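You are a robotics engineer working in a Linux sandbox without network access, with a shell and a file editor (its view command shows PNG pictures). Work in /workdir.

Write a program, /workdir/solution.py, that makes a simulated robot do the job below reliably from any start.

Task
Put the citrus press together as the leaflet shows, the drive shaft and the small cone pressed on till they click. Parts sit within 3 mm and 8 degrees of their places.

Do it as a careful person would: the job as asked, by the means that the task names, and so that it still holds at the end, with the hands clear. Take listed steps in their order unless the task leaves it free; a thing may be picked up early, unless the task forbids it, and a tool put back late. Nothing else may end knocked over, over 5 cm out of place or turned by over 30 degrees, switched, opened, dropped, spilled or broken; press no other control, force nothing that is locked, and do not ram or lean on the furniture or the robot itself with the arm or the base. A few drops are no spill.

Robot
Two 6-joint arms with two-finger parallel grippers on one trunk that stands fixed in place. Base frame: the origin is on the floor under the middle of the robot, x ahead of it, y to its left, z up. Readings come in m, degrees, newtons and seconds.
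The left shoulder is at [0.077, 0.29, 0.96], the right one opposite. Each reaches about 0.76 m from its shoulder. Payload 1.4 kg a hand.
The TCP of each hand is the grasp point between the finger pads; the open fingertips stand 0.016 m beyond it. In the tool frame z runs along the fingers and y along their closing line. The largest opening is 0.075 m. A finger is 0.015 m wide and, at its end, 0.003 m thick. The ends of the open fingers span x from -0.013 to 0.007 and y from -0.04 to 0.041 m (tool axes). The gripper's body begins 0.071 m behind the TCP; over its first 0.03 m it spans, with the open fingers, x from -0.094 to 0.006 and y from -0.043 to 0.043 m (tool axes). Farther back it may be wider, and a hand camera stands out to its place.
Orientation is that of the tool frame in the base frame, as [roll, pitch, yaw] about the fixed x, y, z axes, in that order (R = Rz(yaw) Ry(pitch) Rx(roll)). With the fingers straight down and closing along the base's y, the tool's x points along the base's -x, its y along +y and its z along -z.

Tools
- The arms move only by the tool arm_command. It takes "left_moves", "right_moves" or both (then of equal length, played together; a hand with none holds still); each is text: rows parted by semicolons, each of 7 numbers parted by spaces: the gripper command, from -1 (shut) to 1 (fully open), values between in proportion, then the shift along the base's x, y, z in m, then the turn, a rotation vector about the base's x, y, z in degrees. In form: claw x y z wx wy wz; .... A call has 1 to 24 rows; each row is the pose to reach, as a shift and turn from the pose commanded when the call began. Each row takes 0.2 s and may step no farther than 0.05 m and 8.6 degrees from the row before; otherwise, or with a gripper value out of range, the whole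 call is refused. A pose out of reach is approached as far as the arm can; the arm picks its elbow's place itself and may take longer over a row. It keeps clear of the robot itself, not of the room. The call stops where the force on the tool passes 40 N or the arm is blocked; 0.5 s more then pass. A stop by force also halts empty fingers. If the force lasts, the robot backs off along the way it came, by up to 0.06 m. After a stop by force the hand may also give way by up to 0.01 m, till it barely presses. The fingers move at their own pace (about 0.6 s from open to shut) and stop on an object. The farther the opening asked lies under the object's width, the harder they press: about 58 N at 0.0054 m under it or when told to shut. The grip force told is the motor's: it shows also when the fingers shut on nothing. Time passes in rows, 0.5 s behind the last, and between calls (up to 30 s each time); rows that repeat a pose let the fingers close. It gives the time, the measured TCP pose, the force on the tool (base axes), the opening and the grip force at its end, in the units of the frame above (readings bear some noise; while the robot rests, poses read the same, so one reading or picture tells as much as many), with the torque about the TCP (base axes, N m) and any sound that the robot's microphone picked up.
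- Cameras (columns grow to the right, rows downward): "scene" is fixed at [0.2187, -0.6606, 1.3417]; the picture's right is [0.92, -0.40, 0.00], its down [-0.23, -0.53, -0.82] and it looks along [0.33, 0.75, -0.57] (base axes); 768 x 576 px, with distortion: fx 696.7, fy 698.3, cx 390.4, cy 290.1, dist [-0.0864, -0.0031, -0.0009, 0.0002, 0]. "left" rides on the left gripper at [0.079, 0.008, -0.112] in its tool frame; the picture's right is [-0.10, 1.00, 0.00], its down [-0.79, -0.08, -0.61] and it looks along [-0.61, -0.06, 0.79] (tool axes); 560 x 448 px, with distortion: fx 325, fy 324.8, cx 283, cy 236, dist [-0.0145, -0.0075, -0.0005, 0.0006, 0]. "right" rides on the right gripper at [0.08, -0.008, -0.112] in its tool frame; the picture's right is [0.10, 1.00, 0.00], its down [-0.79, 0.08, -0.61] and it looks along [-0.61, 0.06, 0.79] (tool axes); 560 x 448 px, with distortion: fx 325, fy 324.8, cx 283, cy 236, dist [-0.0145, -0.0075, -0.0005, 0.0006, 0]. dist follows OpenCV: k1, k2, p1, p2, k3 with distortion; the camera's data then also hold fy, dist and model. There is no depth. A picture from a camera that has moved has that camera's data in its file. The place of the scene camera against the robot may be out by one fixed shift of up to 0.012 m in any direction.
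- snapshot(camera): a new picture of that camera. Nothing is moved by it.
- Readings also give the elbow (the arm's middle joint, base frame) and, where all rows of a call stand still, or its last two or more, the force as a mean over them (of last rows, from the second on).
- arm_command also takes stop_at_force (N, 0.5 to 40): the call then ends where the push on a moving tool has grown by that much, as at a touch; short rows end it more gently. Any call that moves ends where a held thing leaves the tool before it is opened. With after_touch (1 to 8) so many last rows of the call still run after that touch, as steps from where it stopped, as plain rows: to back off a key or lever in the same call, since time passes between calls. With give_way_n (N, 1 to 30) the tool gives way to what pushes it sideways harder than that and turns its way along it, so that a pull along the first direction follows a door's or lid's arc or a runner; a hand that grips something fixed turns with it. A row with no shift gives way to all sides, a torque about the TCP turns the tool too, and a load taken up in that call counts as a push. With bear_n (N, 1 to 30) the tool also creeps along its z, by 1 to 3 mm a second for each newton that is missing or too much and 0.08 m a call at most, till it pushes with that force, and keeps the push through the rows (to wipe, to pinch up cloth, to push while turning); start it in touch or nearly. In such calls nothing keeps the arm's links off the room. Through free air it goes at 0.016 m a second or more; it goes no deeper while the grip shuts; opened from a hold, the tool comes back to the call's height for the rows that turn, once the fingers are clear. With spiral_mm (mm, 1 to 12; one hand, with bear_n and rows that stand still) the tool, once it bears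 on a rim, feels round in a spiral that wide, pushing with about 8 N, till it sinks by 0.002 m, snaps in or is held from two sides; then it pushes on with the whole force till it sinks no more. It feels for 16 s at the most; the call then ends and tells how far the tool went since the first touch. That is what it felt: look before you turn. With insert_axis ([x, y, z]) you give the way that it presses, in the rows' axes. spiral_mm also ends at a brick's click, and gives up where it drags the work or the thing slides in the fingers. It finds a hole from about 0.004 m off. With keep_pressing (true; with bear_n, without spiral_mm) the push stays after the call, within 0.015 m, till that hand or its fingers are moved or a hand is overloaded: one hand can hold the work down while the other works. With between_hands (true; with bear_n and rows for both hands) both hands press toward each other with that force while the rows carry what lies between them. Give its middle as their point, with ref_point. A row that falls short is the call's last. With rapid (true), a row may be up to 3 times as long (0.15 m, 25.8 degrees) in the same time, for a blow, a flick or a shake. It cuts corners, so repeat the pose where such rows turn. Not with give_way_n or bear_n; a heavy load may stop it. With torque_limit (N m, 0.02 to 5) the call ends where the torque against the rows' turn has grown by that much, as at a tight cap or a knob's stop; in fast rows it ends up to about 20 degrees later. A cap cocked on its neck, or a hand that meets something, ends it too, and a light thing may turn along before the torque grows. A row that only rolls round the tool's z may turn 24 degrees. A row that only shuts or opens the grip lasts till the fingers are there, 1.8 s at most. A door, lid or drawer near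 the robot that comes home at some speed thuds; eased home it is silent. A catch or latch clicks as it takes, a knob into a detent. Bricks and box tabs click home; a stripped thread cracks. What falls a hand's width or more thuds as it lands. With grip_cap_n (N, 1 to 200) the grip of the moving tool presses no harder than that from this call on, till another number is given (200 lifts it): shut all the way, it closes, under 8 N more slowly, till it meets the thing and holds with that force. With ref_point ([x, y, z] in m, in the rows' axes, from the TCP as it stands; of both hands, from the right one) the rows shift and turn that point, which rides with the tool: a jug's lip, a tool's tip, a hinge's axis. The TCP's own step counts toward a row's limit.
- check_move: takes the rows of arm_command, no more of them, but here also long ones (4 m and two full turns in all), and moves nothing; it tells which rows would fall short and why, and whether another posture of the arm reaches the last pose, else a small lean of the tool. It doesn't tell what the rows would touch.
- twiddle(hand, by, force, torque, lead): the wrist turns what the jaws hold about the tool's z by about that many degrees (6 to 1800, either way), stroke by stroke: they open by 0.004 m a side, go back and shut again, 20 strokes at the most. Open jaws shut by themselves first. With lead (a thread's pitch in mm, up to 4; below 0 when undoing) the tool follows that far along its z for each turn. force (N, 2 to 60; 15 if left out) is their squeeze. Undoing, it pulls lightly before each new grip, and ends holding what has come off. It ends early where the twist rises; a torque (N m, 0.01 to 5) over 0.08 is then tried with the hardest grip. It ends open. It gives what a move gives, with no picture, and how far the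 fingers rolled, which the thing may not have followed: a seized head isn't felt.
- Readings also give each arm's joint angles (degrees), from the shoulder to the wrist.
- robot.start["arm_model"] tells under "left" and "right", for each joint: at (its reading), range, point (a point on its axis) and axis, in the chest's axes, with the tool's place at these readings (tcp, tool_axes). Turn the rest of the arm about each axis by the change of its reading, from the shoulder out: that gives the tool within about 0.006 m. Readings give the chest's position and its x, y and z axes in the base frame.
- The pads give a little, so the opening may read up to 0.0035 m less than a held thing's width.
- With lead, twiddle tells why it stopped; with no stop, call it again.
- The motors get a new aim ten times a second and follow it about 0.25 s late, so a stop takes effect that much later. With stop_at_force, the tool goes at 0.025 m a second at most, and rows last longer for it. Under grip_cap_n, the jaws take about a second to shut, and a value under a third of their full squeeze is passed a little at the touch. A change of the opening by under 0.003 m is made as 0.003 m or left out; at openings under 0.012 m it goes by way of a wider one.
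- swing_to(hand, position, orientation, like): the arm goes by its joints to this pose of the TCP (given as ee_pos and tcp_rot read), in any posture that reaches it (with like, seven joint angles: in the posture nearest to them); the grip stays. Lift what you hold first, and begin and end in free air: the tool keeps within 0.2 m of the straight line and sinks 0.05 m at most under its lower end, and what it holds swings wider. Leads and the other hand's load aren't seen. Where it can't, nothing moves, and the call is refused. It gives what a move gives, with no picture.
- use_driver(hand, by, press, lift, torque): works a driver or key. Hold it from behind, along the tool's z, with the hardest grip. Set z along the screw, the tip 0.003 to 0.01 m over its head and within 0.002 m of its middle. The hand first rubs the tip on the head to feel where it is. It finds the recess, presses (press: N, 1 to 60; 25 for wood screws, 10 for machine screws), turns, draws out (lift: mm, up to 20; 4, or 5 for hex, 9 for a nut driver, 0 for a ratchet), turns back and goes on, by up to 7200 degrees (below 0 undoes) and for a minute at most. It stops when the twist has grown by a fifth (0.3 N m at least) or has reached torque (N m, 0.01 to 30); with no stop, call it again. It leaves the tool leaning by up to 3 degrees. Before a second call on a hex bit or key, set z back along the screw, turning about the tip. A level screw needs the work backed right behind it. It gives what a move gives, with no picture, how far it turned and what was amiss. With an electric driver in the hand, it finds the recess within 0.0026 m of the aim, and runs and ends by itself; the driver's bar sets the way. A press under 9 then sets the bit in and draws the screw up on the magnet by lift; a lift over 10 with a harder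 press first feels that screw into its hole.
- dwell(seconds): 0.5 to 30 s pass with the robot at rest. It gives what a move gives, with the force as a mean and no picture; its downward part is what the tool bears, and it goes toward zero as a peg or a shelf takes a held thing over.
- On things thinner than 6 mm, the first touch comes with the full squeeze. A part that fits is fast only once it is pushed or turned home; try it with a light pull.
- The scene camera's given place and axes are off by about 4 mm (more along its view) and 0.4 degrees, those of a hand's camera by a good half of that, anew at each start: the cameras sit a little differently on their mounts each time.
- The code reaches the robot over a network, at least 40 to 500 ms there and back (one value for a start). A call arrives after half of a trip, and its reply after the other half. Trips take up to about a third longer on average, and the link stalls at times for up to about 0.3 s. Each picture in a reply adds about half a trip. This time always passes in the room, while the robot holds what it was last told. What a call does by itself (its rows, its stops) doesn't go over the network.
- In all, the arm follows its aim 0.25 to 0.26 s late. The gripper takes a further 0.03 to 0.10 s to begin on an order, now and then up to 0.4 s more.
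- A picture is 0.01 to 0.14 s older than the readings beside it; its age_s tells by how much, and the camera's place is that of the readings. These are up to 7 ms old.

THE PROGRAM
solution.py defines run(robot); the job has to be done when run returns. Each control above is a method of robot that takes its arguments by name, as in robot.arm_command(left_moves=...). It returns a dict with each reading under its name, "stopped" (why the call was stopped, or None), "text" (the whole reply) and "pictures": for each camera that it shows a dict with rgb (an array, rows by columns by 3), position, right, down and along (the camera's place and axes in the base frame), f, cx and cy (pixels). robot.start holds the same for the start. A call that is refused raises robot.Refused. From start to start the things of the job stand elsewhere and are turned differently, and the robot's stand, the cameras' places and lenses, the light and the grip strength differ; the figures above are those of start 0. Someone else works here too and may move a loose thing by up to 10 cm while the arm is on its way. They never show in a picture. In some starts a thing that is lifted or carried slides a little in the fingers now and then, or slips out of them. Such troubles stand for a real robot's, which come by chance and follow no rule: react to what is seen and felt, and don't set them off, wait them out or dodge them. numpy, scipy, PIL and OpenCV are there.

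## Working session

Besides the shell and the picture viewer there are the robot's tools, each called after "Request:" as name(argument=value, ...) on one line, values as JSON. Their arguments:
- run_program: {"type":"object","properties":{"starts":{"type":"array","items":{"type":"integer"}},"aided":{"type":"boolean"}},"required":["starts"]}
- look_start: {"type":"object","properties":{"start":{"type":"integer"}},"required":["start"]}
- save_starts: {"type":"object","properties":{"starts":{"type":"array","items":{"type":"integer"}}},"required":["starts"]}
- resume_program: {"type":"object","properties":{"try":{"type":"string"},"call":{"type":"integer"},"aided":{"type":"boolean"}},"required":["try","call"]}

Start 0 reads:
t: 0.0
left_ee_pos: [0.31, 0.1253, 0.9758]
left_tcp_rot: [179.7, 0.0, -179.9]
left_wrist_force: [0.2, 0.0, 0.2]
left_ft_torque: [0.01, 0.01, 0.0]
left_grip_width: 0.0749
left_gripper_force: 0.1
left_joint angles: [30.8, 15.5, 0.0, 87.9, 76.7, 90.2, 30.9]
left_elbow: [0.138, 0.254, 1.2139]
right_ee_pos: [0.2852, -0.1706, 1.0174]
right_tcp_rot: [-179.7, -0.8, -180.0]
right_wrist_force: [-0.4, 0.4, -0.7]
right_ft_torque: [0.0, 0.0, -0.02]
right_grip_width: 0.0749
right_gripper_force: 0.1
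right_joint angles: [25.6, 7.1, 0.0, 88.7, 85.0, 89.9, 25.6]
right_elbow: [0.1069, -0.2769, 1.2218]
chest position: [0.0, -0.0001, 0.9601]
chest axes: [[1.0, -0.0002, 0.0], [0.0002, 1.0, 0.0], [0.0, 0.0, 1.0]]
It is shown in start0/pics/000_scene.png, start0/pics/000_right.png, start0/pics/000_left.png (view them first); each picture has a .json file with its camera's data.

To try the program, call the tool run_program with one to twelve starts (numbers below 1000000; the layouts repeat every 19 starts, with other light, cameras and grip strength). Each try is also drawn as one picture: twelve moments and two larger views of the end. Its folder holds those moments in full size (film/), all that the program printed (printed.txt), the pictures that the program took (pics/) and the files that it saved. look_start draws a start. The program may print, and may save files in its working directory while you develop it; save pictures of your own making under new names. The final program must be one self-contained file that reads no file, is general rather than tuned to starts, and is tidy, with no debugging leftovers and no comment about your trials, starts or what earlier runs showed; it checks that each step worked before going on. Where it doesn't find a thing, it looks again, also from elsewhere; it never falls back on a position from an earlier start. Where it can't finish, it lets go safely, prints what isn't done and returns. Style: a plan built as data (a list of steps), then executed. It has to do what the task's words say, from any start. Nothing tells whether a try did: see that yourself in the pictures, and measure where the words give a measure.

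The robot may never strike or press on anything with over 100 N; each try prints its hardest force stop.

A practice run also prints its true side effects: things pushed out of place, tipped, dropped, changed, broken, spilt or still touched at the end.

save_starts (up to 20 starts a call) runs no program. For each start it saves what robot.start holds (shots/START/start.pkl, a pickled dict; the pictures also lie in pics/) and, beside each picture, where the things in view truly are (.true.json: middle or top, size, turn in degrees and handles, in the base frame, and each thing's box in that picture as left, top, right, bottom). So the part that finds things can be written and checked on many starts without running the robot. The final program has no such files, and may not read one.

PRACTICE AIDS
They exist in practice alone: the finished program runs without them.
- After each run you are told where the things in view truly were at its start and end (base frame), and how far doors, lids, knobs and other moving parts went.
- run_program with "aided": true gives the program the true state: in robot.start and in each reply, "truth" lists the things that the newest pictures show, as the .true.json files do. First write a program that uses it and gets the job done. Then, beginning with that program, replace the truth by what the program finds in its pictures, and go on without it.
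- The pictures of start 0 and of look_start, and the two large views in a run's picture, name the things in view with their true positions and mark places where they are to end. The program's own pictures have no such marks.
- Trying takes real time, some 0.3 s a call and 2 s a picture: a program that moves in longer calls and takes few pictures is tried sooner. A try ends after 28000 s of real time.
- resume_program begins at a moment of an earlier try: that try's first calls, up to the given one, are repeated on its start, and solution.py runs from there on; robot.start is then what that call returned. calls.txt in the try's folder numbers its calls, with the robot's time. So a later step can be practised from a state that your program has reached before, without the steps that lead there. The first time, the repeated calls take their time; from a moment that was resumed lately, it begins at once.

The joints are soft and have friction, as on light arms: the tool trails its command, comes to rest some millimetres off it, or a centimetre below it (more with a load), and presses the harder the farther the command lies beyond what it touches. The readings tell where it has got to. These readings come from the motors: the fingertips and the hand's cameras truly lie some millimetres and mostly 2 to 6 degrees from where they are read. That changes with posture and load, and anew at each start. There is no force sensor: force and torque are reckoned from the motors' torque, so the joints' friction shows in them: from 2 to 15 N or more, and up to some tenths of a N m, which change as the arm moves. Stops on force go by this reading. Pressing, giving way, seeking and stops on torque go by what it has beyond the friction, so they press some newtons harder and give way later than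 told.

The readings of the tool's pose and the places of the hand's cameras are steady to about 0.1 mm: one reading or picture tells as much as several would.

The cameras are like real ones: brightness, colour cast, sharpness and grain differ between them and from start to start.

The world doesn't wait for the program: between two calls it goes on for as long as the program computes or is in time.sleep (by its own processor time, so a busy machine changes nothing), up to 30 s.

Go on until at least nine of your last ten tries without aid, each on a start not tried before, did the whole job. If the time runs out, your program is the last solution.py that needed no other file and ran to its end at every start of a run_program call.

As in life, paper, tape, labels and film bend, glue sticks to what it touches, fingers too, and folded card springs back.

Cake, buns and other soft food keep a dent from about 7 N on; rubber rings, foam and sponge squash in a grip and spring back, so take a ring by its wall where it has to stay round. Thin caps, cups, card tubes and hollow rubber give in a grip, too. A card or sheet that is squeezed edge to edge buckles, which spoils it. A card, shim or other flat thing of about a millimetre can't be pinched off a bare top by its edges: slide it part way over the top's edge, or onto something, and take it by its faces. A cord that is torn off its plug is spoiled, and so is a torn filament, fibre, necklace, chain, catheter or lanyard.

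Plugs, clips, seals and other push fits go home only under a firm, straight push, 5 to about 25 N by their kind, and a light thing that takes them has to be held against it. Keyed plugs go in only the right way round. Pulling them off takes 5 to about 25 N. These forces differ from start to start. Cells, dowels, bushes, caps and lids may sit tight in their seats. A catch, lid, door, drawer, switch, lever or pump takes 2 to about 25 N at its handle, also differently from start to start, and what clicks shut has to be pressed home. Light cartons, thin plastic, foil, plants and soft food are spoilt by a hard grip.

```bash
cd /workdir; ls -laR . | head -50; cat start0/pics/*.json; nproc; python3 -V; pip list 2>/dev/null
```

```text
.:
total 16
drwxr-xr-x  4 agent agent 4096 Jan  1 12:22 .
drwxr-xr-x 22 root  root  4096 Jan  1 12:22 ..
drwxr-xr-x  2 agent agent 4096 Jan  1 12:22 pics
drwxr-xr-x  3 agent agent 4096 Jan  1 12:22 start0

./pics:
total 8
drwxr-xr-x 2 agent agent 4096 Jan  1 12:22 .
drwxr-xr-x 4 agent agent 4096 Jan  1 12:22 ..

./start0:
total 12
drwxr-xr-x 3 agent agent 4096 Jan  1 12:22 .
drwxr-xr-x 4 agent agent 4096 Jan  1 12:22 ..
drwxr-xr-x 2 agent agent 4096 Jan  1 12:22 pics

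./start0/pics:
total 1412
drwxr-xr-x 2 agent agent   4096 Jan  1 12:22 .
drwxr-xr-x 3 agent agent   4096 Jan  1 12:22 ..
-rw-r--r-- 1 agent agent    278 Jan  1  1970 000_left.json
-rw-r--r-- 1 agent agent 380135 Jan  1  1970 000_left.png
-rw-r--r-- 1 agent agent    280 Jan  1  1970 000_right.json
-rw-r--r-- 1 agent agent 326745 Jan  1  1970 000_right.png
-rw-r--r-- 1 agent agent    279 Jan  1  1970 000_scene.json
-rw-r--r-- 1 agent agent 716743 Jan  1  1970 000_scene.png
{"position": [0.229, 0.1336, 1.0872], "right": [0.0955, 0.9955, 0.0035], "down": [0.7877, -0.0777, 0.6112], "along": [0.6086, -0.0556, -0.7915], "f": 325.0, "cx": 283.0, "cy": 236.0, "fy": 324.8, "dist": [-0.0145, -0.0075, -0.0005, 0.0006, 0], "model": "radial", "age_s": 0.022}{"position": [0.2063, -0.1767, 1.1299], "right": [-0.0981, 0.9951, -0.0053], "down": [0.7955, 0.0817, 0.6005], "along": [0.5981, 0.0547, -0.7996], "f": 325.0, "cx": 283.0, "cy": 236.0, "fy": 324.8, "dist": [-0.0145, -0.0075, -0.0005, 0.0006, 0], "model": "radial", "age_s": 0.025}{"position": [0.2187, -0.6606, 1.3417], "right": [0.9165, -0.3999, 0.0], "down": [-0.2298, -0.5267, -0.8184], "along": [0.3273, 0.7501, -0.5746], "f": 696.7, "cx": 390.4, "cy": 290.1, "fy": 698.3, "dist": [-0.0864, -0.0031, -0.0009, 0.0002, 0], "model": "radial", "age_s": 0.031}2
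Python 3.13.15
```

View /workdir/start0/pics/000_scene.png

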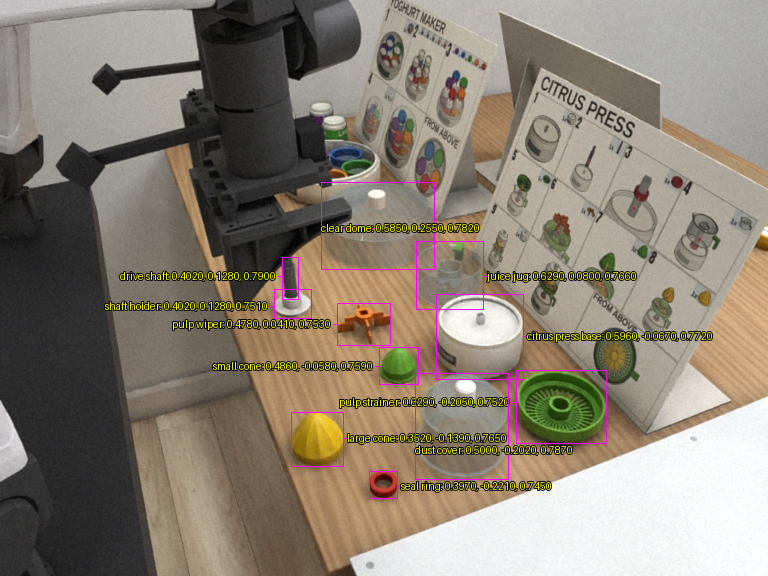

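View /workdir/start0/pics/000_right.png

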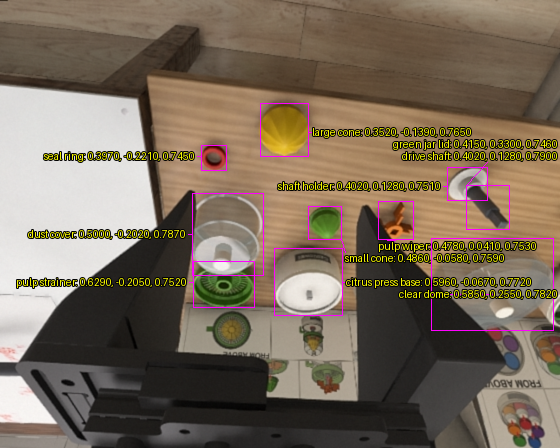

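View /workdir/start0/pics/000_left.png

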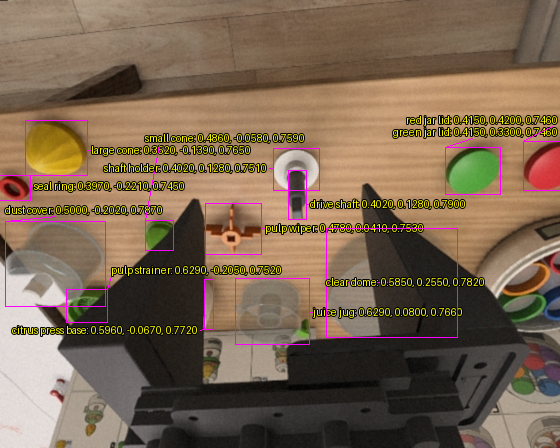

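Request:
save_starts(starts=[0,1,2,3,4,5,6,7,8,9,10,11,12,13,14,15,16,17,18])

```text
shots/0: start.pkl, pics/000_scene.true.json, pics/000_right.true.json, pics/000_left.true.json
shots/1: start.pkl, pics/000_scene.true.json, pics/000_right.true.json, pics/000_left.true.json
shots/2: start.pkl, pics/000_scene.true.json, pics/000_right.true.json, pics/000_left.true.json
shots/3: start.pkl, pics/000_scene.true.json, pics/000_right.true.json, pics/000_left.true.json
shots/4: start.pkl, pics/000_scene.true.json, pics/000_right.true.json, pics/000_left.true.json
shots/5: start.pkl, pics/000_scene.true.json, pics/000_right.true.json, pics/000_left.true.json
shots/6: start.pkl, pics/000_scene.true.json, pics/000_right.true.json, pics/000_left.true.json
shots/7: start.pkl, pics/000_scene.true.json, pics/000_right.true.json, pics/000_left.true.json
shots/8: start.pkl, pics/000_scene.true.json, pics/000_right.true.json, pics/000_left.true.json
shots/9: start.pkl, pics/000_scene.true.json, pics/000_right.true.json, pics/000_left.true.json
shots/10: start.pkl, pics/000_scene.true.json, pics/000_right.true.json, pics/000_left.true.json
shots/11: start.pkl, pics/000_scene.true.json, pics/000_right.true.json, pics/000_left.true.json
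shots/12: start.pkl, pics/000_scene.true.json, pics/000_right.true.json, pics/000_left.true.json
shots/13: start.pkl, pics/000_scene.true.json, pics/000_right.true.json, pics/000_left.true.json
shots/14: start.pkl, pics/000_scene.true.json, pics/000_right.true.json, pics/000_left.true.json
shots/15: start.pkl, pics/000_scene.true.json, pics/000_right.true.json, pics/000_left.true.json
shots/16: start.pkl, pics/000_scene.true.json, pics/000_right.true.json, pics/000_left.true.json
shots/17: start.pkl, pics/000_scene.true.json, pics/000_right.true.json, pics/000_left.true.json
shots/18: start.pkl, pics/000_scene.true.json, pics/000_right.true.json, pics/000_left.true.json
```

```bash
cd /workdir; ls -la shots/0 shots/0/pics; cat shots/0/pics/000_scene.true.json; python3 -c "
import pickle
s=pickle.load(open('shots/0/start.pkl','rb'))
for k,v in s.items():
    if k=='pictures':
        for c,p in v.items(): print(c,{a:(b if a!='rgb' else b.shape) for a,b in p.items()})
    else: print(k,':',v)
import cv2,scipy,numpy;print(cv2.__version__,scipy.__version__,numpy.__version__)
"; python3 -c "import matplotlib" ; python3 -c "import torch"; python3 -c "import sklearn"; python3 -c "import numba"; which gcc g++ cc; free -g
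```

```text
shots/0:
total 2784
drwxr-xr-x  3 agent agent    4096 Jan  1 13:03 .
drwxr-xr-x 21 agent agent    4096 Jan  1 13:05 ..
drwxr-xr-x  2 agent agent    4096 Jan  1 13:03 pics
-rw-r--r--  1 agent agent 2837355 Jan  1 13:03 start.pkl

shots/0/pics:
total 1432
drwxr-xr-x 2 agent agent   4096 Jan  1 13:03 .
drwxr-xr-x 3 agent agent   4096 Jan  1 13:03 ..
-rw-r--r-- 1 agent agent    278 Jan  1  1970 000_left.json
-rw-r--r-- 1 agent agent 378988 Jan  1  1970 000_left.png
-rw-r--r-- 1 agent agent   2253 Jan  1  1970 000_left.true.json
-rw-r--r-- 1 agent agent    280 Jan  1  1970 000_right.json
-rw-r--r-- 1 agent agent 318790 Jan  1  1970 000_right.png
-rw-r--r-- 1 agent agent   2202 Jan  1  1970 000_right.true.json
-rw-r--r-- 1 agent agent    279 Jan  1  1970 000_scene.json
-rw-r--r-- 1 agent agent 732934 Jan  1  1970 000_scene.png
-rw-r--r-- 1 agent agent   2202 Jan  1  1970 000_scene.true.json
{"time_s": 0.0, "things": [{"name": "citrus press base", "centre": [0.596, -0.067, 0.772], "size": [0.11, 0.11, 0.064], "yaw": -90.0, "tilt": 0, "foot_top_z": [0.74, 0.804], "box": [436, 294, 523, 379]}, {"name": "seal ring", "centre": [0.397, -0.221, 0.745], "size": [0.03, 0.029, 0.011], "yaw": -131.0, "tilt": 0, "foot_top_z": [0.74, 0.751], "box": [369, 471, 397, 498]}, {"name": "juice jug", "centre": [0.629, 0.08, 0.766], "size": [0.131, 0.096, 0.052], "yaw": 50.0, "tilt": 0, "foot_top_z": [0.74, 0.792], "box": [416, 241, 483, 309]}, {"name": "pulp strainer", "centre": [0.629, -0.205, 0.752], "size": [0.102, 0.102, 0.024], "yaw": -91.0, "tilt": 0, "foot_top_z": [0.74, 0.764], "box": [516, 370, 606, 443]}, {"name": "pulp wiper", "centre": [0.478, 0.041, 0.753], "size": [0.074, 0.074, 0.027], "yaw": -98.0, "tilt": 0, "foot_top_z": [0.74, 0.767], "box": [337, 303, 390, 345]}, {"name":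 "large cone", "centre": [0.352, -0.139, 0.765], "size": [0.058, 0.058, 0.05], "yaw": 25.0, "tilt": 0, "foot_top_z": [0.74, 0.789], "box": [291, 412, 343, 466]}, {"name": "dust cover", "centre": [0.5, -0.202, 0.787], "size": [0.103, 0.103, 0.094], "yaw": -90.0, "tilt": 0, "foot_top_z": [0.74, 0.834], "box": [415, 373, 508, 479]}, {"name": "drive shaft", "centre": [0.402, 0.128, 0.79], "size": [0.018, 0.018, 0.091], "yaw": -88.0, "tilt": 0, "foot_top_z": [0.745, 0.836], "box": [282, 257, 298, 299]}, {"name": "small cone", "centre": [0.486, -0.058, 0.759], "size": [0.049, 0.049, 0.038], "yaw": 45.0, "tilt": 0, "foot_top_z": [0.74, 0.778], "box": [379, 347, 418, 384]}, {"name": "shaft holder", "centre": [0.402, 0.128, 0.751], "size": [0.052, 0.052, 0.022], "yaw": -88.0, "tilt": 0, "foot_top_z": [0.74, 0.762], "box": [274, 289, 311, 318]}, {"name": "green jar lid", "centre": [0.415, 0.33, 0.746], "size": [0.054, 0.054, 0.013], "yaw": -90.0, "tilt": 0, "foot_top_z": [0.74, 0.753]}, {"name": "clear dome", "centre": [0.585, 0.255, 0.782], "size": [0.185, 0.185, 0.084], "yaw": -90.0, "tilt": 0, "foot_top_z": [0.74, 0.824], "box": [321, 182, 434, 269]}, {"name": "red jar lid", "centre": [0.415, 0.42, 0.746], "size": [0.054, 0.054, 0.013], "yaw": -90.0, "tilt": 0, "foot_top_z": [0.74, 0.753]}]}stopped : None
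text : t: 0.0
left_ee_pos: [0.31, 0.1253, 0.9758]
left_tcp_rot: [179.7, 0.0, -179.9]
left_wrist_force: [0.2, 0.0, 0.2]
left_ft_torque: [0.01, 0.01, 0.0]
left_grip_width: 0.0749
left_gripper_force: 0.1
left_joint angles: [30.8, 15.5, 0.0, 87.9, 76.7, 90.2, 30.9]
left_elbow: [0.138, 0.254, 1.2139]
right_ee_pos: [0.2852, -0.1706, 1.0174]
right_tcp_rot: [-179.7, -0.8, -180.0]
right_wrist_force: [-0.4, 0.4, -0.7]
right_ft_torque: [0.0, 0.0, -0.02]
right_grip_width: 0.0749
right_gripper_force: 0.1
right_joint angles: [25.6, 7.1, 0.0, 88.7, 85.0, 89.9, 25.6]
right_elbow: [0.1069, -0.2769, 1.2218]
chest position: [0.0, -0.0001, 0.9601]
chest axes: [[1.0, -0.0002, 0.0], [0.0002, 1.0, 0.0], [0.0, 0.0, 1.0]]
t : 0.0
left_ee_pos : [0.31, 0.1253, 0.9758]
left_tcp_rot : [179.7, 0.0, -179.9]
left_wrist_force : [0.2, 0.0, 0.2]
left_ft_torque : [0.01, 0.01, 0.0]
left_grip_width : 0.0749
left_gripper_force : 0.1
left_joint angles : [30.8, 15.5, 0.0, 87.9, 76.7, 90.2, 30.9]
left_elbow : [0.138, 0.254, 1.2139]
right_ee_pos : [0.2852, -0.1706, 1.0174]
right_tcp_rot : [-179.7, -0.8, -180.0]
right_wrist_force : [-0.4, 0.4, -0.7]
right_ft_torque : [0.0, 0.0, -0.02]
right_grip_width : 0.0749
right_gripper_force : 0.1
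right_joint angles : [25.6, 7.1, 0.0, 88.7, 85.0, 89.9, 25.6]
right_elbow : [0.1069, -0.2769, 1.2218]
chest position : [0.0, -0.0001, 0.9601]
chest axes : [[1.0, -0.0002, 0.0], [0.0002, 1.0, 0.0], [0.0, 0.0, 1.0]]
scene {'position': array([ 0.2187, -0.6606,  1.3417]), 'right': array([ 0.9165, -0.3999,  0.    ]), 'down': array([-0.2298, -0.5267, -0.8184]), 'along': array([ 0.3273,  0.7501, -0.5746]), 'f': 696.7, 'cx': 390.4, 'cy': 290.1, 'fy': 698.3, 'dist': array([-0.0864, -0.0031, -0.0009,  0.0002,  0.    ]), 'model': 'radial', 'age_s': 0.031, 'rgb': (576, 768, 3)}
right {'position': array([ 0.2063, -0.1767,  1.1299]), 'right': array([-0.0981,  0.9951, -0.0053]), 'down': array([0.7955, 0.0817, 0.6005]), 'along': array([ 0.5981,  0.0547, -0.7996]), 'f': 325.0, 'cx': 283.0, 'cy': 236.0, 'fy': 324.8, 'dist': array([-0.0145, -0.0075, -0.0005,  0.0006,  0.    ]), 'model': 'radial', 'age_s': 0.025, 'rgb': (448, 560, 3)}
left {'position': array([0.229 , 0.1336, 1.0872]), 'right': array([0.0955, 0.9955, 0.0035]), 'down': array([ 0.7877, -0.0777,  0.6112]), 'along': array([ 0.6086, -0.0556, -0.7915]), 'f': 325.0, 'cx': 283.0, 'cy': 236.0, 'fy': 324.8, 'dist': array([-0.0145, -0.0075, -0.0005,  0.0006,  0.    ]), 'model': 'radial', 'age_s': 0.022, 'rgb': (448, 560, 3)}
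arm_model : {'left': {'at': [30.81, 15.49, 0.0, 87.94, 76.72, 90.22, 30.9], 'range': [[-148.0, 173.0], [-88.0, 118.0], [0.0, 0.0], [2.0, 175.0], [-88.0, 88.0], [2.0, 178.0], [-118.0, 118.0]], 'point': [[0.06, 0.3, -0.0409], [0.0772, 0.2897, 0.0], [0.0772, 0.2897, 0.0], [0.1377, 0.2536, 0.2544], [0.3544, 0.1244, 0.2559], [0.3881, 0.1043, 0.1818], [0.3542, 0.1247, 0.1466]], 'axis': [[0.0, 0.0, -1.0], [0.5122, 0.8589, 0.0], [0.0, 0.0, 0.0], [0.5122, 0.8589, 0.0], [0.5122, 0.8589, 0.0], [0.8589, -0.5122, -0.0026], [0.0002, -0.0046, 1.0]], 'slides': [False, False, False, False, False, False, False], 'tcp': [0.3102, 0.1253, 0.0156], 'tool_axes': [[-1.0, -0.0016, 0.0002], [-0.0016, 1.0, 0.0046], [-0.0002, 0.0046, -1.0]]}, 'right': {'at': [25.65, 7.05, 0.0, 88.73, 85.03, 89.94, 25.64], 'range': [[-148.0, 173.0], [-88.0, 118.0], [0.0, 0.0], [2.0, 175.0], [-88.0, 88.0], [2.0, 178.0], [-118.0, 118.0]], 'point': [[0.06, -0.3, -0.0409], [0.078, -0.2913, 0.0], [0.078, -0.2913, 0.0], [0.1072, -0.2773, 0.262], [0.3324, -0.1692, 0.297], [0.3671, -0.1526, 0.2225], [0.331, -0.1698, 0.1877]], 'axis': [[0.0, 0.0, 1.0], [-0.4328, 0.9015, 0.0], [0.0, 0.0, 0.0], [-0.4328, 0.9015, 0.0], [-0.4328, 0.9015, 0.0], [-0.9014, -0.4328, 0.0142], [-0.0132, -0.0052, -0.9999]], 'slides': [False, False, False, False, False, False, False], 'tcp': [0.2853, -0.1705, 0.0573], 'tool_axes': [[-0.9999, -0.0001, 0.0132], [-0.0001, 1.0, -0.0052], [-0.0132, -0.0052, -0.9999]]}}
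4.12.0 1.16.1 2.3.5
               total        used        free      shared  buff/cache   available
Mem:               3           0           3           0           0           3
Swap:              0           0           0Traceback (most recent call last):
  File "<string>", line 1, in <module>
    import matplotlib
ModuleNotFoundError: No module named 'matplotlib'
Traceback (most recent call last):
  File "<string>", line 1, in <module>
    import torch
ModuleNotFoundError: No module named 'torch'
Traceback (most recent call last):
  File "<string>", line 1, in <module>
    import sklearn
ModuleNotFoundError: No module named 'sklearn'
Traceback (most recent call last):
  File "<string>", line 1, in <module>
    import numba
ModuleNotFoundError: No module named 'numba'
which: no gcc in (/usr/local/sbin:/usr/local/bin:/usr/sbin:/usr/bin:/sbin:/bin)
which: no g++ in (/usr/local/sbin:/usr/local/bin:/usr/sbin:/usr/bin:/sbin:/bin)
which: no cc in (/usr/local/sbin:/usr/local/bin:/usr/sbin:/usr/bin:/sbin:/bin)
```

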